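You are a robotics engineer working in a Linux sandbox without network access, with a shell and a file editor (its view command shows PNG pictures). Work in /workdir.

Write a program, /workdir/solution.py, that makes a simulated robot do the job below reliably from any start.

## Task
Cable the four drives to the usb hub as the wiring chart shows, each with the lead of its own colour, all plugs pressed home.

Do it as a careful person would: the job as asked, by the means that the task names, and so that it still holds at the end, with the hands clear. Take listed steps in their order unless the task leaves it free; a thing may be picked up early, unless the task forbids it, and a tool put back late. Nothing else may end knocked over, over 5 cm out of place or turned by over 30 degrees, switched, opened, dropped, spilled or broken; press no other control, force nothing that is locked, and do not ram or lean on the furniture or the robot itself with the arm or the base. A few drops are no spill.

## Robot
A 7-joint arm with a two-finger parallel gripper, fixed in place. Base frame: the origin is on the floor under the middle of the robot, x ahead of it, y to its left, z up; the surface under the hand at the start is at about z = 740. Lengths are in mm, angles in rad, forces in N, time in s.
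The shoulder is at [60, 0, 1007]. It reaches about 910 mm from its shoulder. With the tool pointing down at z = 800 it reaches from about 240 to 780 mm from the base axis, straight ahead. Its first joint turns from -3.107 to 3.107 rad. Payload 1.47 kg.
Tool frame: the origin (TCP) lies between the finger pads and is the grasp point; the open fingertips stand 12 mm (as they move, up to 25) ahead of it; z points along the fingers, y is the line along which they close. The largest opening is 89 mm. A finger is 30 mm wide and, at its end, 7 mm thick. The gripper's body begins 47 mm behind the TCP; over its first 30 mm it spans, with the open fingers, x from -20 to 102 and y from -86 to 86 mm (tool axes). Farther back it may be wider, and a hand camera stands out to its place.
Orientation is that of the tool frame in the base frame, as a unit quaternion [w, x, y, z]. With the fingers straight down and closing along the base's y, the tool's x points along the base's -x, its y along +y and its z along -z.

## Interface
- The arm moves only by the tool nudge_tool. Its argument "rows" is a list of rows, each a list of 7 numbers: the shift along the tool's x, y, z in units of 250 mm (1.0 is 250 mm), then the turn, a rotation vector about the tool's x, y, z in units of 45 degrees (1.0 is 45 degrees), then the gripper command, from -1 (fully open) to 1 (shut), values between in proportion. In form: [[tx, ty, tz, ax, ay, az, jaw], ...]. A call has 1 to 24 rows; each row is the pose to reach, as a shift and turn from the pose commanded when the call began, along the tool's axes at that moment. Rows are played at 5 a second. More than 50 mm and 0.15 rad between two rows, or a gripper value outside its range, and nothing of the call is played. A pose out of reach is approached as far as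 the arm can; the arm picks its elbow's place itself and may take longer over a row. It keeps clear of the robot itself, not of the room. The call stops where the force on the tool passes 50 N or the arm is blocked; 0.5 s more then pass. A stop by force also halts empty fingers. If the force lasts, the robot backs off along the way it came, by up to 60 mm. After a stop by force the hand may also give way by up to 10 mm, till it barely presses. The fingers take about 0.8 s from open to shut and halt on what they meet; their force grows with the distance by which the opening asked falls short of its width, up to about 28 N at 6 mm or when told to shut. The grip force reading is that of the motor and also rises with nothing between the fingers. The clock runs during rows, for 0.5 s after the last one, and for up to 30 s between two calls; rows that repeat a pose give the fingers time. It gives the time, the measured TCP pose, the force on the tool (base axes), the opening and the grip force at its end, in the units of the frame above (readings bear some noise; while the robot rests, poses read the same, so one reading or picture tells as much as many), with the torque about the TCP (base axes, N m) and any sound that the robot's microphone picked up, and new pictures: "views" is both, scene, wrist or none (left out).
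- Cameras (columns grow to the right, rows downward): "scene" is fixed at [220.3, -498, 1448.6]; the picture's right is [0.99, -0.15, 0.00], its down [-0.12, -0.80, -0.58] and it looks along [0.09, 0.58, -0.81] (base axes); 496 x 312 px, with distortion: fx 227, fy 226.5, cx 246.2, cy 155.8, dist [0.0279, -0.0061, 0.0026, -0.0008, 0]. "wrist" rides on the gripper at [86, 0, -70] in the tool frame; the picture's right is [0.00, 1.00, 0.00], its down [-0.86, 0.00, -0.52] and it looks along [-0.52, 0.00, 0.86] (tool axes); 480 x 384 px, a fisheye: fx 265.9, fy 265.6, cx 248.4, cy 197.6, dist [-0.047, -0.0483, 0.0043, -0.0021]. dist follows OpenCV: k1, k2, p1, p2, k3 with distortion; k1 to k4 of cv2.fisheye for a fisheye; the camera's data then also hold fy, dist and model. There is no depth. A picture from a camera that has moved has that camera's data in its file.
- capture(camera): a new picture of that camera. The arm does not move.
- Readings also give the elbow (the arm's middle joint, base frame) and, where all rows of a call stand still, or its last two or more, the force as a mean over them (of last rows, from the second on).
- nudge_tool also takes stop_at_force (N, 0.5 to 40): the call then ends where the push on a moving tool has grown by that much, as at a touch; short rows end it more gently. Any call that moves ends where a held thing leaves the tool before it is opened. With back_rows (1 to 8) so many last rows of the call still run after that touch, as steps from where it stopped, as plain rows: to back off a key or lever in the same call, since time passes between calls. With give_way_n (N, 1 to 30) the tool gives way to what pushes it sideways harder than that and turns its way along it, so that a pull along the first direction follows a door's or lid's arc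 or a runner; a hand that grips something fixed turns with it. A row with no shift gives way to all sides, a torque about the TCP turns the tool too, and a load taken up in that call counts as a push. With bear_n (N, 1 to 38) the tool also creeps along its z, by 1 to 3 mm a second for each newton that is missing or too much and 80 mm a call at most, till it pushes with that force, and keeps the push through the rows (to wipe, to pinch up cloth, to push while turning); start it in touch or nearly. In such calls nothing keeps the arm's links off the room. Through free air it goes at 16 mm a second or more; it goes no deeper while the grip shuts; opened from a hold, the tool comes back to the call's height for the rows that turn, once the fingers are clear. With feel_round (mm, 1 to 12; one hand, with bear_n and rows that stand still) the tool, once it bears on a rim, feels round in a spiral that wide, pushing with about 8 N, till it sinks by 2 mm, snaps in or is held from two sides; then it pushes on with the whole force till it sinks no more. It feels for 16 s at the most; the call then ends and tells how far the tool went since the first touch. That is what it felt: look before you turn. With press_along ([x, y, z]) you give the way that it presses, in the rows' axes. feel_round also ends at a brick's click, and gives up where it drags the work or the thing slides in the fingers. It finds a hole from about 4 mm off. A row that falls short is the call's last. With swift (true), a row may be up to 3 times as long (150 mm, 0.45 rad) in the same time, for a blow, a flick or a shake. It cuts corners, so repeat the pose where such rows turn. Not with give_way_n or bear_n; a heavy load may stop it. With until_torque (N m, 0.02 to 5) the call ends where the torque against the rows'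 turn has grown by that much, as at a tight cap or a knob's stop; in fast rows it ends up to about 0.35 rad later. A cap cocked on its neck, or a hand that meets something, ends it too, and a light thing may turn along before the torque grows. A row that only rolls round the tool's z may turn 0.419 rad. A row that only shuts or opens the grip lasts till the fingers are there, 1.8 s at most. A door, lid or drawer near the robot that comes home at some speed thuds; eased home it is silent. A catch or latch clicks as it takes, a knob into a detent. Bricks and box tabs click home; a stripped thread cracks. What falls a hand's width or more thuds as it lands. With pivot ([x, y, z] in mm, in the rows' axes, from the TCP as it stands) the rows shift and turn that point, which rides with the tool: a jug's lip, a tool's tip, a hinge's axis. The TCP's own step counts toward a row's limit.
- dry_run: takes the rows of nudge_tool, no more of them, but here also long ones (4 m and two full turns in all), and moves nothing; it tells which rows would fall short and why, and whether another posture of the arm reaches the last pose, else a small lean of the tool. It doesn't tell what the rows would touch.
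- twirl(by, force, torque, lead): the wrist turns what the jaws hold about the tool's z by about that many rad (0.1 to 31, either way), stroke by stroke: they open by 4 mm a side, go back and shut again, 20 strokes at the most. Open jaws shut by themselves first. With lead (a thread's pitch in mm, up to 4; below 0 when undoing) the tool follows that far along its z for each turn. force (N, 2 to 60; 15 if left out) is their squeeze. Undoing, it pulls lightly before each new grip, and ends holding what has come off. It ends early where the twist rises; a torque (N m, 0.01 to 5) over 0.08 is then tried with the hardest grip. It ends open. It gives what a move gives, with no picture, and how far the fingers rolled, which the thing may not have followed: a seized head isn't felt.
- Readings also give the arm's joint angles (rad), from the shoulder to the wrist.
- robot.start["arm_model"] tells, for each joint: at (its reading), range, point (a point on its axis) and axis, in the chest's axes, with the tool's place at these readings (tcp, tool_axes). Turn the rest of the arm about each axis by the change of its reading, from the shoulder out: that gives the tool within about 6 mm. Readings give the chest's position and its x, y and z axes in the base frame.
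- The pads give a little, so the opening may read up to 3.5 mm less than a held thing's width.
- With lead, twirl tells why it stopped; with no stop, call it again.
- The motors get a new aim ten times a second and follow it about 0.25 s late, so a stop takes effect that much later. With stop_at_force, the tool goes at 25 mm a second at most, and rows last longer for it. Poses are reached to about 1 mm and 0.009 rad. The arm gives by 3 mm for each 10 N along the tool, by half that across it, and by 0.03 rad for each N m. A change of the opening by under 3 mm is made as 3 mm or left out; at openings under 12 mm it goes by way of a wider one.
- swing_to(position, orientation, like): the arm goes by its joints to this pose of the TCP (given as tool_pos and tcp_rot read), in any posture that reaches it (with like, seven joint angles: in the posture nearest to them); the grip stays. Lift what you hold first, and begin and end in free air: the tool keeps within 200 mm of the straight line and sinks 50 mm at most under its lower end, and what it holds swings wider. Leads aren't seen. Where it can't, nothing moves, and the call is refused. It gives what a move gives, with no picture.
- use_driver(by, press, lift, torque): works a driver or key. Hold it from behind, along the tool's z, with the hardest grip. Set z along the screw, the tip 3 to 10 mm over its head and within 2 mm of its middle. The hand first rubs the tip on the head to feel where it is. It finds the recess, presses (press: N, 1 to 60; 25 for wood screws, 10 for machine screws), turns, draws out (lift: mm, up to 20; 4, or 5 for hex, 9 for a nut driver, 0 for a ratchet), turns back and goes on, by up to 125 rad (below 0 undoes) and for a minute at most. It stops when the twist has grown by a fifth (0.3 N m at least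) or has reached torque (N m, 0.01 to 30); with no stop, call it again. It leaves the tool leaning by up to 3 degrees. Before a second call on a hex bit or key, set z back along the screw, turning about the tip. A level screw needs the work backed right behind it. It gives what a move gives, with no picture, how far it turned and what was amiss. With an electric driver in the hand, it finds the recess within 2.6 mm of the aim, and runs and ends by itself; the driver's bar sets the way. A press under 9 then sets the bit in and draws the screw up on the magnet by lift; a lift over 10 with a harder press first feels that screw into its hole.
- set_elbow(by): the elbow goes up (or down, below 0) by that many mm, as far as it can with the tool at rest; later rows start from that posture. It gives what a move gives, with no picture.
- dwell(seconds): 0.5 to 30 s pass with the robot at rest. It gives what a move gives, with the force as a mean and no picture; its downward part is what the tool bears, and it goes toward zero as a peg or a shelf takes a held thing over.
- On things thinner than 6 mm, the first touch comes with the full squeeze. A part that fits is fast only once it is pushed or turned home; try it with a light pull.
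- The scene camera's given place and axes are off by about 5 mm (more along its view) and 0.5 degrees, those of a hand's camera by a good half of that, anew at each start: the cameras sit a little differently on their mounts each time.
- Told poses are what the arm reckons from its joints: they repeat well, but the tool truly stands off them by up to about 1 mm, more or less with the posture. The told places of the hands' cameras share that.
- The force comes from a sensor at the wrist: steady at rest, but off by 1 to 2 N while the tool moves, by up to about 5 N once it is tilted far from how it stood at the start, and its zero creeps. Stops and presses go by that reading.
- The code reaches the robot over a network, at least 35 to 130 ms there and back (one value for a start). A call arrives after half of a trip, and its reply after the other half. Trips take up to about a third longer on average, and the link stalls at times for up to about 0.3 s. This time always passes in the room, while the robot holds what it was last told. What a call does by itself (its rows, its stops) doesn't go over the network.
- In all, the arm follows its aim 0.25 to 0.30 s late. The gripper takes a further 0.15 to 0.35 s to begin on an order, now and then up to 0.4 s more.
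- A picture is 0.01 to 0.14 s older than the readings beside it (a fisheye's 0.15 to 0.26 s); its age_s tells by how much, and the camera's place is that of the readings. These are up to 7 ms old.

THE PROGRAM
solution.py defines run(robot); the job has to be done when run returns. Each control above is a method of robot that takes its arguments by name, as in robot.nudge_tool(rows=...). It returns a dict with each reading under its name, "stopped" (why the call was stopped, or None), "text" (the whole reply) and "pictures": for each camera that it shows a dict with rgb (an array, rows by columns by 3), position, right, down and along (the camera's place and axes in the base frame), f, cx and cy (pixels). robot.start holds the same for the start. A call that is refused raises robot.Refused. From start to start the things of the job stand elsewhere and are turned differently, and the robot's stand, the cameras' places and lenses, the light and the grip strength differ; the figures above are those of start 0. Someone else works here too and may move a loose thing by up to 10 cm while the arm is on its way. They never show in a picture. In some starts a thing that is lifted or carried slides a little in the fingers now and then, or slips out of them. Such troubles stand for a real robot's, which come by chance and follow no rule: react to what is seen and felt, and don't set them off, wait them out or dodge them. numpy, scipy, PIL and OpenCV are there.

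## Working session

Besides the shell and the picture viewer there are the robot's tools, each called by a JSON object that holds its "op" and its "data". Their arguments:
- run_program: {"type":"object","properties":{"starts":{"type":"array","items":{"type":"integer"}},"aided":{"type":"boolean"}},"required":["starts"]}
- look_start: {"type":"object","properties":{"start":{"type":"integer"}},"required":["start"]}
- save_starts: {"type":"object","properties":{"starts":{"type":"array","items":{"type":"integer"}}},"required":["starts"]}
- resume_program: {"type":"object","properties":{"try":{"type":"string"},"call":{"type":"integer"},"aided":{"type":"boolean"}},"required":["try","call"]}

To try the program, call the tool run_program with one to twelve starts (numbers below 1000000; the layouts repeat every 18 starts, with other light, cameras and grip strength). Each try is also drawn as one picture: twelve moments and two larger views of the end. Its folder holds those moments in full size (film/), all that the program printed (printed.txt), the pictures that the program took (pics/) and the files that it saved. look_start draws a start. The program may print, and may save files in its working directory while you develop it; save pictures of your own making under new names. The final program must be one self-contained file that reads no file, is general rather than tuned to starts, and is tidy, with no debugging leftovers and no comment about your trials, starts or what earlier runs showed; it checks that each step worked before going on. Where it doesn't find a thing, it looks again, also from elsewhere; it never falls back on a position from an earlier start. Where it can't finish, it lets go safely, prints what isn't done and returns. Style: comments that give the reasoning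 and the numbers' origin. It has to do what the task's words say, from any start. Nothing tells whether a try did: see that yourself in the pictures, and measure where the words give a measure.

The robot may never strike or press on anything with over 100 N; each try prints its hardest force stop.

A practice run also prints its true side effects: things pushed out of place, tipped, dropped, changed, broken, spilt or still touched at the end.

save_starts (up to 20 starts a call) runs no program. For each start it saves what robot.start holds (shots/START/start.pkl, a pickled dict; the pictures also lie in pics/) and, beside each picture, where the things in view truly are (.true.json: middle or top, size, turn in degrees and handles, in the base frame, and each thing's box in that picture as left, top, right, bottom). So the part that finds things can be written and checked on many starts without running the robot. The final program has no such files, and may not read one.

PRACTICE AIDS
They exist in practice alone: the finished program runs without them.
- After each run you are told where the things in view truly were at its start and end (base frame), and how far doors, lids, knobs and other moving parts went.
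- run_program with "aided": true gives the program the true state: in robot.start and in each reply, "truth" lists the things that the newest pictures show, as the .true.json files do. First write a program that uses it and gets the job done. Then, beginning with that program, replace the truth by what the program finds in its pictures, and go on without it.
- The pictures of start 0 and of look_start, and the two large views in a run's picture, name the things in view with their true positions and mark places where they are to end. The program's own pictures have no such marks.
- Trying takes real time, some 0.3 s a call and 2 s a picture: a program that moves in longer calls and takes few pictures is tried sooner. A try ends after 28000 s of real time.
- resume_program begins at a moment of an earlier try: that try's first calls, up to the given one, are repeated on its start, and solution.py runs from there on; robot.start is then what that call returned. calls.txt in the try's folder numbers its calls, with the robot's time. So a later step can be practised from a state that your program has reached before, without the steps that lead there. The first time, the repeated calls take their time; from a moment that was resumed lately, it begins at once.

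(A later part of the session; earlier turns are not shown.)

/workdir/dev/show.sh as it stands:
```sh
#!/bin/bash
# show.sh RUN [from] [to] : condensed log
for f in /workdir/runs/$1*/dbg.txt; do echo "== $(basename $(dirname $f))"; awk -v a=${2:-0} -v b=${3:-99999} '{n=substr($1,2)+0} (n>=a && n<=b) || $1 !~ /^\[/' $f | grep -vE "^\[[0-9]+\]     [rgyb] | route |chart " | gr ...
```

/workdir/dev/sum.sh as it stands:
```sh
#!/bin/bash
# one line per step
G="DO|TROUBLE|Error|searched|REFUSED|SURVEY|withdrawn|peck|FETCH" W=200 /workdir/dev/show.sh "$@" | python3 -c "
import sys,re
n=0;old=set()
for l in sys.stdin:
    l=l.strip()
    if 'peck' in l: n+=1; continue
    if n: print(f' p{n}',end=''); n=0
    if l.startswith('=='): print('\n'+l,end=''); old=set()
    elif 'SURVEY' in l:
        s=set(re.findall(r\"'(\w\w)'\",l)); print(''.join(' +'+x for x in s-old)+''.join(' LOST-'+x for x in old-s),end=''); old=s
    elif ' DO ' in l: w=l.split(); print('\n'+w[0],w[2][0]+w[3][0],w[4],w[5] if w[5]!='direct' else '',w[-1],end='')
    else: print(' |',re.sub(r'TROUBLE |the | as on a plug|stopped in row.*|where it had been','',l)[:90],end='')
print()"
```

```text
truly, parts that move: door lever turns from 0 (shut) to 40 (open) degrees: -0 at the start, -0 to -0 on the way, -0 at the end; brown card box left front ear turns from 90 (shut) to 0 (open) degrees: -0 at the start, -0 to -0 on the way, -0 at the end; brown card box left side turns from 90 (shut) to 0 (open) degrees: 0 at the start, 0 to 0 on the way, 0 at the end; brown card box left back ear turns from 90 (shut) to 0 (open) degrees: 0 at the start, 0 to 0 on the way, 0 at the end; brown card box left lid wing turns from 90 (shut) to 0 (open) degrees: 0 at the start, 0 to 0 on the way, 0 at the end; brown card box wall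 top turns from 90 (shut) to 0 (open) degrees: -0 at the start, -0 to -0 on the way, -0 at the end; brown card box front wall turns from 90 (shut) to 0 (open) degrees: -0 at the start, -0 to -0 on the way, -0 at the end; brown card box inner wall turns from 90 (shut) to 0 (open) degrees: 0 at the start, 0 to 0 on the way, 0 at the end
Trying again: the blue lead was not lifted (stopped in row 8: the held thing left the tool; the commanded pose is now the measured one).
Trying again: the red plug did not go home.
All eight plugs are home.
real 2643 cpu 138

start 121: the program ran to its end; ended at 2558 s after 1505 calls; force stops 0; side effects: none; picture: runs/032_start121/film.png
truly, at the start (base frame, mm): red usb lead middle [433.0, -103.0, 743.0]; red usb plug middle [278.0, -90.0, 744.0], turned -90.0 degrees; red usb plug middle [588.0, -90.0, 744.0], turned -90.0 degrees; yellow usb lead middle [456.0, 275.0, 743.0]; yellow usb plug middle [303.0, 302.0, 744.0], turned -105.0 degrees; yellow usb plug middle [602.0, 223.0, 744.0], turned -105.0 degrees; green usb lead middle [469.0, 218.0, 743.0]; green usb plug middle [315.0, 242.0, 744.0], turned -103.0 degrees; blue usb lead middle [440.0, -166.0, 743.0]; blue usb plug middle [286.0, -149.0, 744.0], turned -92.0 degrees; blue usb plug middle [596.0, -158.0, 744.0], turned -92.0 degrees; power pack middle [520.0, -250.0, 753.0], turned 4.0 degrees; brown card box left side middle [447.0, -327.0, 741.0], turned to 0.0 degrees (shut 90.0, open 0.0); brown card box left front ear middle [349.0, -327.0, 741.0], turned to -0.0 degrees (shut 90.0, open 0.0); brown card box left back ear middle [542.0, -327.0, 741.0], turned to 0.0 degrees (shut 90.0, open 0.0); drive bank middle [515.0, 42.0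, 785.0], turned -99.0 degrees
truly, at the end (base frame, mm): red usb lead middle [429.0, 92.0, 885.0]; red usb plug middle [494.0, 109.0, 843.0], turned -10.0 degrees; red usb plug middle [371.0, 33.0, 801.0], turned -4.0 degrees; yellow usb lead middle [442.0, 77.0, 857.0]; yellow usb plug middle [488.0, 67.0, 844.0], turned 171.0 degrees; yellow usb plug middle [375.0, 117.0, 801.0], turned 175.0 degrees; green usb lead middle [430.0, -20.0, 851.0]; green usb plug middle [480.0, 26.0, 843.0], turned 169.0 degrees; green usb plug middle [365.0, -9.0, 804.0], turned -3.0 degrees; blue usb lead middle [418.0, 64.0, 888.0]; blue usb plug middle [473.0, -15.0, 844.0], turned -9.0 degrees; blue usb plug middle [372.0, 75.0, 805.0], turned 177.0 degrees; usb hub middle [375.0, 54.0, 764.0], turned -93.0 degrees; drive bank middle [515.0, 42.0, 785.0], turned -99.0 degrees
truly, parts that move: brown card box left side turns from 90 (shut) to 0 (open) degrees: 0 at the start, 0 to 0 on the way, 0 at the end; brown card box left front ear turns from 90 (shut) to 0 (open) degrees: -0 at the start, -0 to -0 on the way, -0 at the end; brown card box left back ear turns from 90 (shut) to 0 (open) degrees: 0 at the start, 0 to 0 on the way, 0 at the end; brown card box inner wall turns from 90 (shut) to 0 (open) degrees: 0 at the start, 0 to 0 on the way, 0 at the end; brown card box wall top turns from 90 (shut) to 0 (open) degrees: -0 at the start, -0 to -0 on the way, -0 at the end; brown card box front wall turns from 90 (shut) to 0 (open) degrees: -0 at the start, -0 to -0 on the way, -0 at the end; brown card box left lid wing turns from 90 (shut) to 0 (open) degrees: 0 at the start, 0 to 0 on the way, 0 at the end; door lever turns from 0 (shut) to 40 (open) degrees: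 -0 at the start, -0 to -0 on the way, -0 at the end
Trying again: a move ended early (stopped in row 3: the held thing left the tool; the commanded pose is now the measured one).
The lead was not put back: the red lead was not lifted (stopped in row 5: the force on the tool changed by as much as was asked; the commanded pose now lies on the row's line, as far along as the tool got).
Trying again: the fingers are 2 mm apart, not 6 mm as on a plug.
Trying again: the red plug did not go home.
Trying again: the fingers are 0 mm apart, not 6 mm as on a plug.
The lead was not put back: the red lead was not lifted (stopped in row 3: the force on the tool changed by as much as was asked; the commanded pose now lies on the row's line, as far along as the tool got).
Trying again: the red lead was not lifted (stopped in row 7: the force on the tool changed by as much as was asked; the commanded pose now lies on the row's line, as far along as the tool got).
Trying again: the fingers are 9 mm apart, not 6 mm as on a plug.
A view was left out: a pose is out of reach.
A view was left out: a move ended early (stopped in row 6: the force on the tool changed by as much as was asked; the commanded pose now lies on the row's line, as far along as the tool got).
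Trying again: a move ended early (stopped in row 6: the force on the tool changed by as much as was asked; the commanded pose now lies on the row's line, as far along as the tool got).
A view was left out: a pose is out of reach.
All eight plugs are home.
real 4281 cpu 214

start 125: the program ran to its end; ended at 2565 s after 1603 calls; force stops 1, the hardest at 55 N; side effects: none; picture: runs/032_start125/film.png
truly, at the start (base frame, mm): red usb lead middle [472.0, 355.0, 743.0]; red usb plug middle [353.0, 253.0, 744.0], turned -45.0 degrees; red usb plug middle [572.0, 473.0, 744.0], turned -45.0 degrees; yellow usb lead middle [268.0, 621.0, 743.0]; yellow usb plug middle [159.0, 509.0, 744.0], turned -49.0 degrees; yellow usb plug middle [393.0, 713.0, 744.0], turned -49.0 degrees; green usb lead middle [278.0, 538.0, 743.0]; green usb plug middle [190.0, 410.0, 744.0], turned -39.0 degrees; green usb plug middle [386.0, 650.0, 744.0], turned -39.0 degrees; blue usb lead middle [525.0, 316.0, 743.0]; blue usb plug middle [399.0, 225.0, 744.0], turned -50.0 degrees; blue usb plug middle [635.0, 426.0, 744.0], turned -50.0 degrees; door lever middle [-236.0, 573.0, 1021.0], turned to -0.0 degrees (shut 0.0, open 40.0); usb hub middle [328.0, 400.0, 764.0], turned -44.0 degrees; door middle [-440.0, 369.0, 999.0], turned to 0.0 degrees (shut 0.0, open 100.0)
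truly, at the end (base frame, mm): red usb lead middle [340.0, 471.0, 857.0]; red usb plug middle [356.0, 523.0, 843.0], turned -134.0 degrees; red usb plug middle [341.0, 384.0, 802.0], turned 47.0 degrees; yellow usb lead middle [335.0, 506.0, 841.0]; yellow usb plug middle [280.0, 441.0, 801.0], turned -132.0 degrees; yellow usb plug middle [386.0, 493.0, 843.0], turned -135.0 degrees; green usb lead middle [360.0, 408.0, 887.0]; green usb plug middle [371.0, 354.0, 801.0], turned 48.0 degrees; green usb plug middle [415.0, 463.0, 843.0], turned 44.0 degrees; blue usb lead middle [390.0, 431.0, 857.0]; blue usb plug middle [446.0, 434.0, 843.0], turned 47.0 degrees; blue usb plug middle [309.0, 411.0, 802.0], turned 46.0 degrees; usb hub middle [328.0, 400.0, 764.0], turned -44.0 degrees; door lever middle [-236.0, 573.0, 1021.0], turned to -0.0 degrees (shut 0.0, open 40.0); drive bank middle [423.0, 501.0, 785.0], turned -45.0 degrees
truly, parts that move: door lever turns from 0 (shut) to 40 (open) degrees: -0 at the start, -0 to -0 on the way, -0 at the end; door turns from 0 (shut) to 100 (open) degrees: 0 at the start, 0 to 0 on the way, 0 at the end; brown card box left front ear turns from 90 (shut) to 0 (open) degrees: -0 at the start, -0 to -0 on the way, -0 at the end; brown card box left side turns from 90 (shut) to 0 (open) degrees: 0 at the start, 0 to 0 on the way, 0 at the end; brown card box left back ear turns from 90 (shut) to 0 (open) degrees: 0 at the start, 0 to 0 on the way, 0 at the end; brown card box left lid wing turns from 90 (shut) to 0 (open) degrees: 0 at the start, 0 to 0 on the way, 0 at the end; brown card box wall top turns from 90 (shut) to 0 (open) degrees: -0 at the start, -0 to -0 on the way, -0 at the end; brown card box inner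 wall turns from 90 (shut) to 0 (open) degrees: 0 at the start, 0 to 0 on the way, 0 at the end
Trying again: the red plug did not go home.
The lead was not put back: a move ended early (stopped in row 3: the force on the tool changed by as much as was asked; the commanded pose now lies on the row's line, as far along as the tool got).
Trying again: a move ended early (stopped in row 1: the force on the tool changed by as much as was asked; the commanded pose now lies on the row's line, as far along as the tool got).
Trying again: the fingers are 3 mm apart, not 6 mm as on a plug.
Trying again: a move ended early (stopped in row 4: the held thing left the tool; the commanded pose is now the measured one).
Trying again: the red plug did not go home.
Trying again: the red plug did not go home.
Trying again: the red plug slipped: the fingers are 3 mm apart.
All eight plugs are home.
real 4592 cpu 191

start 112: the program ran to its end; ended at 3854 s after 2086 calls; force stops 0; side effects: none; picture: runs/032_start112/film.png
truly, at the start (base frame, mm): red usb lead middle [438.0, -68.0, 743.0]; red usb plug middle [284.0, -46.0, 744.0], turned -94.0 degrees; red usb plug middle [594.0, -66.0, 744.0], turned -94.0 degrees; yellow usb lead middle [452.0, 276.0, 743.0]; yellow usb plug middle [302.0, 235.0, 744.0], turned -79.0 degrees; yellow usb plug middle [607.0, 292.0, 744.0], turned -79.0 degrees; green usb lead middle [430.0, 204.0, 743.0]; green usb plug middle [275.0, 198.0, 744.0], turned -92.0 degrees; blue usb lead middle [510.0, -155.0, 743.0]; blue usb plug middle [357.0, -129.0, 744.0], turned -95.0 degrees; blue usb plug middle [665.0, -157.0, 744.0], turned -95.0 degrees; power pack middle [520.0, -250.0, 753.0], turned 4.0 degrees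; brown card box left side middle [447.0, -327.0, 741.0], turned to 0.0 degrees (shut 90.0, open 0.0); brown card box left back ear middle [542.0, -327.0, 741.0], turned to 0.0 degrees (shut 90.0, open 0.0); brown card box left front ear middle [349.0, -327.0, 741.0], turned to -0.0 degrees (shut 90.0, open 0.0); brown card box middle [447.0, -445.0, 741.0], turned -90.0 degrees
truly, at the end (base frame, mm): red usb lead middle [428.0, 82.0, 846.0]; red usb plug middle [476.0, 128.0, 848.0], turned -177.0 degrees; red usb plug middle [371.0, 40.0, 801.0], turned -3.0 degrees; yellow usb lead middle [462.0, 139.0, 836.0]; yellow usb plug middle [374.0, 124.0, 802.0], turned 176.0 degrees; yellow usb plug middle [479.0, 86.0, 845.0], turned -178.0 degrees; green usb lead middle [449.0, -17.0, 858.0]; green usb plug middle [479.0, 43.0, 843.0], turned -179.0 degrees; green usb plug middle [368.0, -2.0, 802.0], turned 176.0 degrees; blue usb lead middle [439.0, 29.0, 856.0]; blue usb plug middle [480.0, 1.0, 843.0], turned 0.0 degrees; blue usb plug middle [372.0, 82.0, 801.0], turned -2.0 degrees; usb hub middle [375.0, 60.0, 764.0], turned -94.0 degrees; drive bank middle [510.0, 66.0, 785.0], turned -88.0 degrees; wiring chart middle [757.0, 97.0, 873.0], turned -89.0 degrees
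truly, parts that move: brown card box left side turns from 90 (shut) to 0 (open) degrees: 0 at the start, 0 to 0 on the way, 0 at the end; brown card box left back ear turns from 90 (shut) to 0 (open) degrees: 0 at the start, 0 to 0 on the way, 0 at the end; brown card box left front ear turns from 90 (shut) to 0 (open) degrees: -0 at the start, -0 to -0 on the way, -0 at the end; brown card box left lid wing turns from 90 (shut) to 0 (open) degrees: 0 at the start, 0 to 0 on the way, 0 at the end; brown card box wall top turns from 90 (shut) to 0 (open) degrees: -0 at the start, -0 to -0 on the way, -0 at the end; brown card box inner wall turns from 90 (shut) to 0 (open) degrees: 0 at the start, 0 to 0 on the way, 0 at the end; door lever turns from 0 (shut) to 40 (open) degrees: -0 at the start, -0 to -0 on the way, -0 at the end; brown card box front wall turns from 90 (shut) to 0 (open) degrees: -0 at the start, -0 to -0 on the way, -0 at the end
The lead was not put back: a move ended early (stopped in row 8: the force on the tool changed by as much as was asked; the commanded pose now lies on the row's line, as far along as the tool got).
Trying again: the red plug did not go home.
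A view was left out: a pose is out of reach.
Trying again: the red plug was not where it had been seen.
A view was left out: a pose is out of reach.
Trying again: the red cable was missed.
A view was left out: a pose is out of reach.
Trying again: the red cable was missed.
A view was left out: a pose is out of reach.
Trying again: the hand met something.
A view was left out: a pose is out of reach.
Trying again: the hand met something.
Trying again: the hand met something.
Trying again: the fingers are 3 mm apart, not 6 mm as on a plug.
A view was left out: a pose is out of reach.
A view was left out: a pose is out of reach.
Trying again: the red cable was missed.
A view was left out: a pose is out of reach.
Trying again: a move ended early (stopped in row 3: the force on the tool changed by as much as was asked; the commanded pose now lies on the row's line, as far along as the tool got).
Trying again: the red lead cannot be taken.
Trying again: the red cable was missed.
Trying again: the hand met something.
Trying again: the red cable was missed.
A view was left out: a pose is out of reach.
Trying again: the red cable was missed.
Trying again: the red cable was missed.
Trying again: the red cable was missed.
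A view was left out: a pose is out of reach.
Trying again: the red cable was missed.
Trying again: a move ended early (stopped in row 3: the force on the tool changed by as much as was asked; the commanded pose now lies on the row's line, as far along as the tool got).
Trying again: the fingers are 0 mm apart, not 6 mm as on a plug.
A view was left out: a pose is out of reach.
All eight plugs are home.
real 4781 cpu 289

start 120: the program ran to its end; ended at 1287 s after 764 calls; force stops 0; side effects: none; picture: runs/032_start120/film.png
truly, at the start (base frame, mm): red usb lead middle [451.0, 347.0, 743.0]; red usb plug middle [335.0, 244.0, 744.0], turned -44.0 degrees; red usb plug middle [549.0, 468.0, 744.0], turned -44.0 degrees; yellow usb lead middle [228.0, 570.0, 743.0]; yellow usb plug middle [133.0, 447.0, 744.0], turned -42.0 degrees; yellow usb plug middle [341.0, 676.0, 744.0], turned -42.0 degrees; green usb lead middle [255.0, 535.0, 743.0]; green usb plug middle [157.0, 414.0, 744.0], turned -44.0 degrees; green usb plug middle [371.0, 638.0, 744.0], turned -44.0 degrees; blue usb lead middle [520.0, 322.0, 743.0]; blue usb plug middle [417.0, 207.0, 744.0], turned -37.0 degrees; blue usb plug middle [604.0, 454.0, 744.0], turned -37.0 degrees; brown card box left front ear middle [549.0, 87.0, 741.0], turned to -0.0 degrees (shut 90.0, open 0.0); brown card box inner wall middle [599.0, -30.0, 741.0], turned to 0.0 degrees (shut 90.0, open 0.0); brown card box wall top middle [616.0, -13.0, 741.0], turned to -0.0 degrees (shut 90.0, open 0.0); brown card box front wall middle [634.0, 5.0, 741.0], turned to -0.0 degrees (shut 90.0, open 0.0)
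truly, at the end (base frame, mm): red usb lead middle [326.0, 405.0, 847.0]; red usb plug middle [325.0, 488.0, 843.0], turned -133.0 degrees; red usb plug middle [303.0, 347.0, 801.0], turned 47.0 degrees; yellow usb lead middle [292.0, 474.0, 869.0]; yellow usb plug middle [243.0, 405.0, 801.0], turned -132.0 degrees; yellow usb plug middle [355.0, 459.0, 843.0], turned -135.0 degrees; green usb lead middle [380.0, 353.0, 894.0]; green usb plug middle [384.0, 430.0, 843.0], turned -135.0 degrees; green usb plug middle [334.0, 319.0, 801.0], turned 47.0 degrees; blue usb lead middle [359.0, 392.0, 853.0]; blue usb plug middle [414.0, 399.0, 843.0], turned 46.0 degrees; drive bank middle [392.0, 467.0, 785.0], turned -45.0 degrees; usb hub middle [291.0, 365.0, 764.0], turned -43.0 degrees; wiring chart middle [603.0, 664.0, 873.0], turned -44.0 degrees
truly, parts that move: brown card box left front ear turns from 90 (shut) to 0 (open) degrees: -0 at the start, -0 to -0 on the way, -0 at the end; brown card box inner wall turns from 90 (shut) to 0 (open) degrees: 0 at the start, 0 to 0 on the way, 0 at the end; brown card box wall top turns from 90 (shut) to 0 (open) degrees: -0 at the start, -0 to -0 on the way, -0 at the end; brown card box front wall turns from 90 (shut) to 0 (open) degrees: -0 at the start, -0 to -0 on the way, -0 at the end; brown card box left side turns from 90 (shut) to 0 (open) degrees: 0 at the start, 0 to 0 on the way, 0 at the end; brown card box left back ear turns from 90 (shut) to 0 (open) degrees: 0 at the start, 0 to 0 on the way, 0 at the end; brown card box left lid wing turns from 90 (shut) to 0 (open) degrees: 0 at the start, 0 to 0 on the way, 0 at the end
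All eight plugs are home.
real 1799 cpu 109

start 109: the program ran to its end; ended at 1681 s after 1042 calls; force stops 0; side effects: none; picture: runs/032_start109/film.png
truly, at the start (base frame, mm): red usb lead middle [414.0, 427.0, 743.0]; red usb plug middle [297.0, 325.0, 744.0], turned -44.0 degrees; red usb plug middle [513.0, 546.0, 744.0], turned -44.0 degrees; yellow usb lead middle [169.0, 659.0, 743.0]; yellow usb plug middle [62.0, 546.0, 744.0], turned -48.0 degrees; yellow usb plug middle [293.0, 752.0, 744.0], turned -48.0 degrees; green usb lead middle [234.0, 591.0, 743.0]; green usb plug middle [162.0, 458.0, 744.0], turned -33.0 degrees; green usb plug middle [331.0, 717.0, 744.0], turned -33.0 degrees; blue usb lead middle [487.0, 380.0, 743.0]; blue usb plug middle [362.0, 288.0, 744.0], turned -49.0 degrees; blue usb plug middle [596.0, 491.0, 744.0], turned -49.0 degrees; door lever middle [-307.0, 644.0, 1021.0], turned to -0.0 degrees (shut 0.0, open 40.0); door middle [-511.0, 440.0, 999.0], turned to 0.0 degrees (shut 0.0, open 100.0)
truly, at the end (base frame, mm): red usb lead middle [311.0, 518.0, 870.0]; red usb plug middle [278.0, 466.0, 801.0], turned -136.0 degrees; red usb plug middle [303.0, 596.0, 844.0], turned -134.0 degrees; yellow usb lead middle [277.0, 582.0, 844.0]; yellow usb plug middle [221.0, 528.0, 801.0], turned -135.0 degrees; yellow usb plug middle [334.0, 568.0, 844.0], turned -135.0 degrees; green usb lead middle [378.0, 481.0, 852.0]; green usb plug middle [308.0, 436.0, 801.0], turned -135.0 degrees; green usb plug middle [363.0, 537.0, 845.0], turned -135.0 degrees; blue usb lead middle [318.0, 522.0, 824.0]; blue usb plug middle [392.0, 508.0, 843.0], turned 47.0 degrees; blue usb plug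 middle [249.0, 497.0, 801.0], turned 42.0 degrees; brown card box left front ear middle [514.0, 193.0, 741.0], turned to -0.0 degrees (shut 90.0, open 0.0); power pack middle [580.0, 368.0, 753.0], turned 49.0 degrees; brown card box left side middle [583.0, 262.0, 741.0], turned to 0.0 degrees (shut 90.0, open 0.0); usb hub middle [267.0, 484.0, 764.0], turned -47.0 degrees
truly, parts that move: door lever turns from 0 (shut) to 40 (open) degrees: -0 at the start, -0 to -0 on the way, -0 at the end; door turns from 0 (shut) to 100 (open) degrees: 0 at the start, 0 to 0 on the way, 0 at the end; brown card box left front ear turns from 90 (shut) to 0 (open) degrees: -0 at the start, -0 to -0 on the way, -0 at the end; brown card box left back ear turns from 90 (shut) to 0 (open) degrees: 0 at the start, 0 to 0 on the way, 0 at the end; brown card box left side turns from 90 (shut) to 0 (open) degrees: 0 at the start, 0 to 0 on the way, 0 at the end; brown card box left lid wing turns from 90 (shut) to 0 (open) degrees: 0 at the start, 0 to 0 on the way, 0 at the end; brown card box wall top turns from 90 (shut) to 0 (open) degrees: -0 at the start, -0 to -0 on the way, -0 at the end; brown card box inner wall turns from 90 (shut) to 0 (open) degrees: 0 at the start, 0 to 0 on the way, 0 at the end
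Trying again: the yellow plug was not where it had been seen.
Trying again: the green plug slipped: the fingers are 4 mm apart.
Trying again: the fingers are 2 mm apart, not 6 mm as on a plug.
All eight plugs are home.
real 3172 cpu 120

start 114: the program ran to its end; ended at 2069 s after 1260 calls; force stops 0; side effects: none; picture: runs/032_start114/film.png
truly, at the start (base frame, mm): red usb lead middle [393.0, 371.0, 743.0]; red usb plug middle [266.0, 281.0, 744.0], turned -50.0 degrees; red usb plug middle [504.0, 480.0, 744.0], turned -50.0 degrees; yellow usb lead middle [167.0, 633.0, 743.0]; yellow usb plug middle [55.0, 525.0, 744.0], turned -51.0 degrees; yellow usb plug middle [294.0, 722.0, 744.0], turned -50.0 degrees; green usb lead middle [222.0, 533.0, 743.0]; green usb plug middle [137.0, 403.0, 744.0], turned -38.0 degrees; green usb plug middle [326.0, 648.0, 744.0], turned -38.0 degrees; blue usb lead middle [499.0, 338.0, 743.0]; blue usb plug middle [404.0, 216.0, 744.0], turned -33.0 degrees; blue usb plug middle [574.0, 475.0, 744.0], turned -33.0 degrees; usb hub middle [270.0, 411.0, 764.0], turned -45.0 degrees; drive bank middle [366.0, 505.0, 785.0], turned -43.0 degrees; door lever middle [-307.0, 573.0, 1021.0], turned to -0.0 degrees (shut 0.0, open 40.0)
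truly, at the end (base frame, mm): red usb lead middle [306.0, 449.0, 849.0]; red usb plug middle [282.0, 393.0, 801.0], turned -135.0 degrees; red usb plug middle [299.0, 526.0, 843.0], turned -132.0 degrees; yellow usb lead middle [275.0, 511.0, 857.0]; yellow usb plug middle [222.0, 453.0, 801.0], turned -133.0 degrees; yellow usb plug middle [330.0, 497.0, 843.0], turned -135.0 degrees; green usb lead middle [300.0, 437.0, 877.0]; green usb plug middle [312.0, 365.0, 801.0], turned 47.0 degrees; green usb plug middle [360.0, 467.0, 843.0], turned -133.0 degrees; blue usb lead middle [345.0, 458.0, 855.0]; blue usb plug middle [391.0, 439.0, 843.0], turned 46.0 degrees; blue usb plug middle [252.0, 423.0, 802.0], turned 46.0 degrees; drive bank middle [366.0, 505.0, 785.0], turned -43.0 degrees; usb hub middle [270.0, 411.0, 764.0], turned -45.0 degrees; wiring chart middle [559.0, 734.0, 873.0], turned -46.0 degrees; power pack middle [580.0, 297.0, 753.0], turned 49.0 degrees
truly, parts that move: door lever turns from 0 (shut) to 40 (open) degrees: -0 at the start, -0 to -0 on the way, -0 at the end; brown card box left side turns from 90 (shut) to 0 (open) degrees: 0 at the start, 0 to 0 on the way, 0 at the end; brown card box left front ear turns from 90 (shut) to 0 (open) degrees: -0 at the start, -0 to -0 on the way, -0 at the end; brown card box left back ear turns from 90 (shut) to 0 (open) degrees: 0 at the start, 0 to 0 on the way, 0 at the end; brown card box left lid wing turns from 90 (shut) to 0 (open) degrees: 0 at the start, 0 to 0 on the way, 0 at the end; brown card box wall top turns from 90 (shut) to 0 (open) degrees: -0 at the start, -0 to -0 on the way, -0 at the end; brown card box inner wall turns from 90 (shut) to 0 (open) degrees: 0 at the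 start, 0 to 0 on the way, 0 at the end; brown card box front wall turns from 90 (shut) to 0 (open) degrees: -0 at the start, -0 to -0 on the way, -0 at the end
Trying again: the fingers are 3 mm apart, not 6 mm as on a plug.
Trying again: the green plug slipped: the fingers are 4 mm apart.
Trying again: the green plug did not go home.
Trying again: the fingers are 4 mm apart, not 6 mm as on a plug.
All eight plugs are home.
real 3735 cpu 155

start 116: the program ran to its end; ended at 1467 s after 878 calls; force stops 0; side effects: none; picture: runs/032_start116/film.png
truly, at the start (base frame, mm): red usb lead middle [444.0, 393.0, 743.0]; red usb plug middle [320.0, 299.0, 744.0], turned -48.0 degrees; red usb plug middle [551.0, 506.0, 744.0], turned -48.0 degrees; yellow usb lead middle [191.0, 653.0, 743.0]; yellow usb plug middle [68.0, 557.0, 744.0], turned -57.0 degrees; yellow usb plug middle [327.0, 728.0, 744.0], turned -57.0 degrees; green usb lead middle [252.0, 609.0, 743.0]; green usb plug middle [152.0, 489.0, 744.0], turned -45.0 degrees; green usb plug middle [369.0, 710.0, 744.0], turned -45.0 degrees; blue usb lead middle [511.0, 331.0, 743.0]; blue usb plug middle [374.0, 257.0, 744.0], turned -57.0 degrees; blue usb plug middle [634.0, 426.0, 744.0], turned -57.0 degrees; usb hub middle [299.0, 441.0, 764.0], turned -45.0 degrees; drive bank middle [404.0, 544.0, 785.0], turned -45.0 degrees; power pack middle [615.0, 332.0, 753.0], turned 49.0 degrees; brown card box left front ear middle [549.0, 157.0, 741.0], turned to -0.0 degrees (shut 90.0, open 0.0)
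truly, at the end (base frame, mm): red usb lead middle [333.0, 490.0, 893.0]; red usb plug middle [338.0, 565.0, 843.0], turned -135.0 degrees; red usb plug middle [311.0, 423.0, 801.0], turned 45.0 degrees; yellow usb lead middle [306.0, 549.0, 871.0]; yellow usb plug middle [252.0, 483.0, 801.0], turned -134.0 degrees; yellow usb plug middle [366.0, 537.0, 843.0], turned -135.0 degrees; green usb lead middle [346.0, 471.0, 868.0]; green usb plug middle [397.0, 507.0, 843.0], turned 45.0 degrees; green usb plug middle [341.0, 393.0, 801.0], turned -134.0 degrees; blue usb lead middle [376.0, 478.0, 857.0]; blue usb plug middle [427.0, 477.0, 843.0], turned 44.0 degrees; blue usb plug middle [281.0, 452.0, 801.0], turned 46.0 degrees; usb hub middle [299.0, 441.0, 764.0], turned -45.0 degrees; drive bank middle [404.0, 544.0, 785.0], turned -45.0 degrees
truly, parts that move: brown card box left front ear turns from 90 (shut) to 0 (open) degrees: -0 at the start, -0 to -0 on the way, -0 at the end; brown card box left back ear turns from 90 (shut) to 0 (open) degrees: 0 at the start, 0 to 0 on the way, 0 at the end; brown card box left side turns from 90 (shut) to 0 (open) degrees: 0 at the start, 0 to 0 on the way, 0 at the end; brown card box left lid wing turns from 90 (shut) to 0 (open) degrees: 0 at the start, 0 to 0 on the way, 0 at the end; brown card box inner wall turns from 90 (shut) to 0 (open) degrees: 0 at the start, 0 to 0 on the way, 0 at the end; brown card box wall top turns from 90 (shut) to 0 (open) degrees: -0 at the start, -0 to -0 on the way, -0 at the end; brown card box front wall turns from 90 (shut) to 0 (open) degrees: -0 at the start, -0 to -0 on the way, -0 at the end
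Trying again: the blue plug did not go home.
All eight plugs are home.
real 2117 cpu 107

start 124: the program ran to its end; ended at 1235 s after 719 calls; force stops 0; side effects: none; picture: runs/032_start124/film.png
truly, at the start (base frame, mm): red usb lead middle [470.0, 30.0, 743.0]; red usb plug middle [315.0, 21.0, 744.0], turned -82.0 degrees; red usb plug middle [622.0, 65.0, 744.0], turned -82.0 degrees; yellow usb lead middle [453.0, 349.0, 743.0]; yellow usb plug middle [299.0, 327.0, 744.0], turned -89.0 degrees; yellow usb plug middle [607.0, 340.0, 744.0], turned -94.0 degrees; green usb lead middle [441.0, 350.0, 744.0]; green usb plug middle [289.0, 370.0, 744.0], turned -98.0 degrees; green usb plug middle [585.0, 296.0, 744.0], turned -104.0 degrees; blue usb lead middle [444.0, -56.0, 743.0]; blue usb plug middle [289.0, -44.0, 744.0], turned -90.0 degrees; blue usb plug middle [599.0, -42.0, 744.0], turned -90.0 degrees; usb hub middle [374.0, 157.0, 764.0], turned -92.0 degrees; drive bank middle [509.0, 152.0, 785.0], turned -97.0 degrees
truly, at the end (base frame, mm): red usb lead middle [406.0, 201.0, 879.0]; red usb plug middle [486.0, 219.0, 843.0], turned 173.0 degrees; red usb plug middle [369.0, 136.0, 801.0], turned 179.0 degrees; yellow usb lead middle [460.0, 233.0, 863.0]; yellow usb plug middle [373.0, 220.0, 801.0], turned 180.0 degrees; yellow usb plug middle [481.0, 178.0, 843.0], turned 173.0 degrees; green usb lead middle [420.0, 75.0, 883.0]; green usb plug middle [475.0, 135.0, 843.0], turned 175.0 degrees; green usb plug middle [368.0, 94.0, 801.0], turned 0.0 degrees; blue usb lead middle [459.0, 158.0, 868.0]; blue usb plug middle [471.0, 93.0, 844.0], turned -6.0 degrees; blue usb plug middle [372.0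, 178.0, 802.0], turned -2.0 degrees; usb hub middle [374.0, 157.0, 764.0], turned -92.0 degrees; drive bank middle [509.0, 152.0, 785.0], turned -97.0 degrees
truly, parts that move: brown card box left front ear turns from 90 (shut) to 0 (open) degrees: -0 at the start, -0 to -0 on the way, -0 at the end; brown card box left side turns from 90 (shut) to 0 (open) degrees: 0 at the start, 0 to 0 on the way, 0 at the end; brown card box left back ear turns from 90 (shut) to 0 (open) degrees: 0 at the start, 0 to 0 on the way, 0 at the end; brown card box left lid wing turns from 90 (shut) to 0 (open) degrees: 0 at the start, 0 to 0 on the way, 0 at the end; brown card box wall top turns from 90 (shut) to 0 (open) degrees: -0 at the start, -0 to -0 on the way, -0 at the end; brown card box front wall turns from 90 (shut) to 0 (open) degrees: -0 at the start, -0 to -0 on the way, -0 at the end; brown card box inner wall turns from 90 (shut) to 0 (open) degrees: 0 at the start, 0 to 0 on the way, 0 at the end
A view was left out: a pose is out of reach.
All eight plugs are home.
real 1820 cpu 103
```

```bash
cd /workdir && cp -r src src_032; for s in 121 112 109 125 114 118 116; do dev/sum.sh 032_start$s | cut -c1-220; done; grep -c FLIPPED runs/032*/dbg.txt; grep -E " (pop|click)" runs/032*/trace.txt | cut -c1-200
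```

```text
== 032_start121
[66] yh N52/4a0  1 p2 +yh
[187] yb N52/4a0  1 | [209] a move ended early (
[248] yb N15/12a0  -1 p1 +yb
[301] gb N58/4a0  -1 p1 +gb
[407] gh N22/15a0  1 p1 +gh
[472] bh N45/4a0  1 p1 +bh
[556] bF - fetch 0 | [556] FETCH blue 1.1 [-219.4 -40. 25.5] [-217.7 -1.1 102. ]
[599] bb N45/21a0  1 p1 +bb
[660] rh N52/4a0  1 p2 | [734] put back red lead was not lifted ( | [735] fingers are 2 mm apart, not 6 mm
[761] rh N48/8a0  1 p5 | [993] red plug did not go home
[1015] rh N45/21a0  1 | [1040] fingers are 0 mm apart, not 6 mm
[1064] rb N60/24a0  1 | [1089] put back red lead was not lifted ( | [1090] red lead was not lifted (
[1115] rF - fetch 0 | [1115] FETCH red 3.7 [-38.5 -4.2 113.1] [-215. 90. 70.]
[1145] rS B0/7b3  1
[1190] rS B30/7a3  1
[1236] rS B0/7a3  1 | [1280] searched hub [-1.1 0. 0. ] 11
[1280] rh N58/4a0  1 | [1296] fingers are 9 mm apart, not 6 mm | [1301] withdrawn: held down [-0. -1.2 -0.1] [-282.3 145.5 65.4] | [1304] withdrawn: held down [-0.1 -0.5 0.2] [-280.4 144.7 90.7]
[1328] rh N58/4a0  1 p1 +rh | [1403] inspect a pose is out of reach | [1407] inspect a move ended early (
[1407] rb B15/4a0  -1 | [1411] a move ended early ( | [1435] inspect a pose is out of reach
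[1440] rb B15/4a0  -1 p1 | [1502] searched hub [-0.6 0.1 0. ] 10 +rb

== 032_start112
[72] bh N58/4a0  -1 p1 +bh
[147] bb N45/4a0  1 p1 +bb
[203] yb N45/4a0  1 p1 +yb
[286] yh N30/18a0  -1 p1 +yh
[346] rS B0/4a0  0
[390] rh N58/4a0  -1 p1 +rh
[480] rb N0/4a0  -1 p5 | [597] put back a move ended early ( | [598] red plug did not go home
[628] rF - fetch 0 | [628] FETCH red 7.8 [-92.4 104.1 120.8] [-132.4 -1.1 102. ] | [664] inspect a pose is out of reach
[664] rb N22/15a0  -1 | [670] red plug was not  seen | [697] inspect a pose is out of reach
[697] rF - fetch 0 | [697] FETCH red 5.1 [-138.5 -15.3 27.3] [-194. -1.1 102. ]
[738] rF - fetch 0 | [738] FETCH red 5.2 [-38.7 141.7 115.5] [192.9 98.2 102. ] | [746] red cable was missed
[777] gS B-20/4b0  0
[840] gh N45/4a0  1 p1 +gh
[932] gb N38/20a0  -1 p1 +gb | [989] inspect a pose is out of reach
[989] rF - fetch 0 | [989] FETCH red 6.0 [-38.7 141.2 115.5] [202.4 -1.1 102. ] | [996] red cable was missed | [1029] inspect a pose is out of reach
[1029] rF - fetch 0 | [1029] FETCH red 7.1 [-80.7 -29.8 80.5] [-119.4 -1. 102. ]
[1074] rb B15/4a0  -1 | [1085] hand met something | [1118] inspect a pose is out of reach
[1118] rF - fetch 0 | [1118] FETCH red 6.1 [-51.7 30.9 73.5] [-194. -1.1 102. ] | [1123] hand met something
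[1161] rb B30/4a0  -1 | [1173] hand met something
[1205] rF - fetch 0 | [1205] FETCH red 8.7 [-94.1 6.7 76.4] [-132.9 -1.1 102. ]
[1250] rb N38/20a3  1 | [1277] fingers are 3 mm apart, not 6 mm | [1308] inspect a pose is out of reach
[1308] rF - fetch 0 | [1308] FETCH red 6.1 [-84.4 -20.3 73.5] [-172.7 -1.1 102. ] | [1350] inspect a pose is out of reach
[1350] rF - fetch 0 | [1350] FETCH red 7.0 [-38.8 138.3 115.5] [176.2 88.5 102. ] | [1359] red cable was missed | [1394] inspect a pose is out of reach
[1394] rF - fetch 0 | [1394] FETCH red 10.3 [-38.9 42.9 111.5] [102.3 -1.1 102. ] | [1412] a move ended early (
[1441] rF - fetch 0 | [1441] FETCH red 8.8 [55.6 -42. 75.5] [166.7 -1.1 102. ]
[1501] rF - fetch 0 | [1501] red lead cannot be taken
[1531] rF - fetch 0 | [1531] FETCH red 6.9 [113.1 32.1 88.4] [102.1 45.7 102. ] | [1540] red cable was missed
[1573] rF - fetch 0 | [1573] FETCH red 7.3 [111. 20.1 94.7] [109.7 -1.1 102. ]
[1617] rb N45/21a3  1 | [1626] hand met something
[1650] rF - fetch 0 | [1650] FETCH red 7.4 [-40.3 181.2 115.5] [154.2 75.9 102. ] | [1662] red cable was missed | [1701] inspect a pose is out of reach
[1701] rF - fetch 0 | [1701] FETCH red 9.3 [79. -41.9 73.5] [152.8 -1.1 102. ]
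[1751] rF - fetch 0 | [1751] FETCH red 6.0 [123.1 -17.5 36.1] [200.3 -1.1 102. ] | [1756] red cable was missed
[1788] rF - fetch 0 | [1788] FETCH red 5.8 [121.4 -18.4 32.4] [187.4 -1.1 102. ] | [1796] red cable was missed
[1831] rF - fetch 0 | [1831] FETCH red 6.8 [120.3 -21.1 34.4] [196.2 -1.1 102. ] | [1836] red cable was missed | [1860] inspect a pose is out of reach
[1863] rF - fetch 0 | [1863] FETCH red 6.9 [119.4 -23.4 31.9] [194.2 -1.1 102. ] | [1868] red cable was missed
[1903] rF - fetch 0 | [1903] FETCH red 5.4 [116.2 -22.5 37.4] [197.5 -1.1 102. ] | [1911] a move ended early (
[1944] rb N30/18a3  1 | [1963] fingers are 0 mm apart, not 6 mm | [1986] inspect a pose is out of reach
[1989] rb B15/4a0  -1 p1 +rb

== 032_start109
[65] bh N58/4a0  -1 p1 +bh
[139] bb N15/12a0  1 p1 +bb
[201] yb N52/4a0  1 p1 +yb
[279] yh N60/24a0  1 | [302] yellow plug was not  seen
[340] yh N38/20a0  -1 p1 +yh
[403] rS B0/4b0  0
[444] rh N52/4a0  -1 p1 +rh
[522] rb N58/4a0  1 p5 +rb
[740] gS B-20/4b0  0
[783] gh N45/4a0  1 | [814] green plug slipped: fingers are 4 mm apart
[838] gh N45/21a0  1 | [860] fingers are 2 mm apart, not 6 mm
[882] gh N68/8a0  -1 p1 +gh
[970] gb B50/7a3  -1 p1 +gb

== 032_start125
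[65] bh N58/4a0  -1 p1 +bh
[144] bb N45/4a0  1 p1 +bb
[200] yb N52/4a0  1 p1 +yb
[280] yh N30/18a0  -1 p1 +yh
[332] rS B0/4a0  0
[380] rh N58/4a0  -1 p1 +rh
[478] rb N58/4a0  -1 p5 | [672] red plug did not go home
[700] rF - fetch 0 | [700] FETCH red 1.5 [204.1 -39.1 25.5] [215.3 0.2 102. ]
[742] rb B50/4a0  -1 | [772] put back a move ended early ( | [773] a move ended early (
[807] rF - fetch 0 | [807] FETCH red 3.9 [122.3 -27.2 60.2] [197.9 0.1 102. ]
[850] rb N45/4b0  1 | [870] fingers are 3 mm apart, not 6 mm
[909] rS B40/4b0  0 | [928] a move ended early (
[960] rb B40/4a0  -1 p3 | [1084] red plug did not go home
[1115] gS B0/4b0  0
[1168] rb N60/24a2  1 p5 | [1303] red plug did not go home
[1334] rb N68/8a2  1 | [1361] red plug slipped: fingers are 3 mm apart
[1391] rb N38/20a0  -1 p1 +rb
[1464] gh N45/4a0  1 p1 +gh
[1537] gb N45/4a0  -1 p1 | [1600] searched hub [-0.4 0.3 0. ] 10 | [1600] searched bank [0.6 0.1 0. ] 11 +gb

== 032_start114
[61] bh N58/4a0  -1 p1 +bh
[133] bb N15/12a0  1 p1 +bb
[200] yb N52/4a0  1 p1 +yb
[274] yh N60/24a1  1 | [295] fingers are 3 mm apart, not 6 mm | [317] searched bank [-0.1 0.3 0. ] 11
[330] yh N68/8a1  1 p1 +yh
[388] rS B0/4b0  0
[426] rh N58/4a0  -1 p1 | [504] searched hub [0.4 -0.3 0. ] 7 +rh
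[509] rb N68/8a3  1 p2 +rb
[636] gS B0/4a0  0 | [675] searched hub [0.6 -0.1 0. ] 7
[675] gh N45/4a0  1 | [722] green plug slipped: fingers are 4 mm apart
[746] gh N68/8a0  -1 p5 | [949] green plug did not go home | [973] searched hub [0.3 0.5 0. ] 9 | [973] searched bank [0.1 0.3 0. ] 10
[973] gh N60/24a0  -1 | [993] fingers are 4 mm apart, not 6 mm | [1015] searched hub [-0.2 -0.1 0. ] 11 | [1015] searched bank [-0.7 0.2 0. ] 10
[1015] gh N45/21a0  1 p2 | [1136] searched hub [-0.3 0.2 0. ] 8 | [1136] searched bank [0.8 -0. 0. ] 4 +gh
[1149] gS B15/4a0  0 | [1195] searched hub [-0.3 -0.3 0. ] 10 | [1195] searched bank [1.2 -0.4 0. ] 12
[1202] gb N30/18a0  1 p1 | [1258] searched hub [0.1 0.1 0. ] 8 | [1258] searched bank [-1.7 0.5 0. ] 11 +gb

== 032_start118
[62] bh N58/4a0  -1 | [81] blue lead was not lifted (
[104] yb N58/4a0  1 p1 +yb
[177] yh N22/15a0  -1 p1 +yh
[234] bh N52/4a0  1 p1 +bh
[317] bb N45/4a0  1 p1 +bb
[378] rS B0/4a0  0
[419] rh N58/4a0  -1 p5 | [624] red plug did not go home
[647] rh N45/21a0  -1 p1 | [708] withdrawn: held down [0.2 0.3 -1.2] [-24.2 7.7 155.5] | [729] searched hub [-14.4 9.7 0. ] 18 +rh
[736] rb N52/4a0  -1 p1 +rb
[805] gS B15/4a0  0
[850] gh N58/4a0  1 p1 +gh
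[923] gb N38/20a0  1 p1 +gb

== 032_start116
[62] bh N58/4a0  -1 p1 +bh
[137] bb N45/4a0  1 p5 | [345] blue plug did not go home
[376] bb N45/21a0  1 p1 +bb
[429] yb N52/4a0  1 p1 +yb
[501] yh N30/18a0  -1 p1 +yh
[556] gh N45/4a0  1 p1 +gh
[637] gb N38/20a0  1 p1 +gb
[694] rS B0/4a0  0
[736] rh N58/4a0  -1 p1 +rh
[809] rb N58/8a0  -1 p1 | [852] withdrawn: held down [-0.2 -2.7 -2.1] [-95.4 115.4 207.1] +rb
runs/032_start109/dbg.txt:0
runs/032_start110/dbg.txt:0
runs/032_start111/dbg.txt:0
runs/032_start112/dbg.txt:1
runs/032_start114/dbg.txt:0
runs/032_start116/dbg.txt:0
runs/032_start117/dbg.txt:0
runs/032_start118/dbg.txt:0
runs/032_start120/dbg.txt:0
runs/032_start121/dbg.txt:0
runs/032_start124/dbg.txt:0
runs/032_start125/dbg.txt:0
```

```bash
cd /workdir; cat dev/pecks.py; cat dev/seatz.py; cat dev/resume.py
```

```text
import glob,re,sys
run,a,b=sys.argv[1],int(sys.argv[2]) if len(sys.argv)>2 else 0,int(sys.argv[3]) if len(sys.argv)>3 else 99999
for f in sorted(glob.glob(f'/workdir/runs/{run}/dbg.txt')):
    print('==',f.split('/')[-2],end='')
    for l in open(f):
        if not l.startswith('[') or not a<=int(l[1:l.index(']')])<=b: continue
        l=re.sub(r'\[ ','[',re.sub(' +',' ',l.strip())); w=l.split()
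        if ' DO ' in l and 'Stage' not in l and 'Fetch' not in l: print('\n'+' '.join(w[:5]),end='')
        elif ' peck ' in l: print(f"\n  {w[0]} ({w[2]},{w[3]})",end='')
        elif ' touch ' in l and 'free' in l: print(' T'+re.search(r'touch (\[.*?\])',l)[1],end='')
        elif 'sink' in l: F=re.search(r'\[(-?[\d.]+) (-?[\d.]+) (-?[\d.]+)',l[8:]); print(f" {float(F[3]):.0f}:{w[3]}"+(f"<{float(F[1]):.0f},{float(F[2]):.0f}>" if max(abs(float(F[1])),abs(float(F[2])))>3.4 else '')+('!' if 'True' in l else ''),end='')
        elif 'twist' in l: print(' t'+w[-1].replace('0.','.'),end='')
        elif len(w)>1 and w[1].startswith('true'): print(' |',' '.join(w[1:]),end='')
    print()
exec(open('/workdir/dev/lib.py').read())
for f in sorted(glob.glob(f'/workdir/runs/{sys.argv[1]}/states.pkl')):
    run=f.split('/')[-2]; L=load(run)
    try: b,m,k=state(run,100)
    except IndexError: continue
    print(run)
    for c in range(4):
        for name in b.rows:
            p=b.port(c,name); out=[]
            for n,r in L:
                for t in r.get('truth') or []:
                    if t['name']==COLOURS[c]+' usb plug' and np.linalg.norm(p.at([0,0,13])-t['centre'])<6:
                        s=(t['centre'][2],t['tilt'])
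                        if not out or out[-1][1]!=s: out.append((n,s))
            if any(s[0] not in (801,843) for n,s in out): print(' ',COLOURS[c][0]+name[0],' '.join(f"{n}:{s[0]:.0f}/{s[1]}" for n,s in out[:12]))

def restore(robot, run, call, jaw):
    import pickle
    st = pickle.load(open(f"/workdir/shots/{int(run.split('start')[1]) % 18}/start.pkl", 'rb'))
    try: st = pickle.load(open(f'/workdir/runs/{run}/start.pkl', 'rb'))
    except Exception: pass
    robot.start = dict(robot.start); robot.start.setdefault('arm_model', st['arm_model'])
    job = Job(robot); job.arm.jaw = jaw
    SS = pickle.load(open(f'/workdir/runs/{run}/states.pkl', 'rb')); import glob; L = [e for f in sorted(glob.glob(f'/workdir/runs/{run}/log*.pkl')) for e in pickle.load(open(f,'rb'))]
    prints = None
    for S in (SS[0], [s for s in SS if s[0] <= call][-1]):
        job.mount = S[2]; job.set_rows({k: Pose(*v) for k, v in S[3].items()}); b = job.bench
        b.chart = Box((-240, -85, -10), (180, 245, 0), Pose(*S[4])); b.seated = S[5]; b.port_of = {'hub': [2, 0, 3, 1], 'bank': [0, 1, 2, 3]}
        views = []
        for n, r in L[S[1] - 6:S[1]]:
            w, *xyz = r['tcp_rot']; v = View(r['pictures']['wrist'], job.mount); b.shade(v, Pose(r['tool_pos'], Rotation.from_quat([*xyz, w]).as_matrix()), r['finger_gap']); views.append(v)
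        if prints is None: b.note_prints(views); prints = b.prints
    b.prints = prints; b.update(views, 0)
    return job
def which(robot, cases):
    import re
    for case in cases:
        for l in open(f'/workdir/runs/{case[0]}/trace.txt'):
            if int(l.split()[0]) > case[1]: break
            p = eval(re.search(r'p=(\[.*?\])', l)[1])
        if np.linalg.norm(np.subtract(p, robot.start['tool_pos'])) < 6: return case
```

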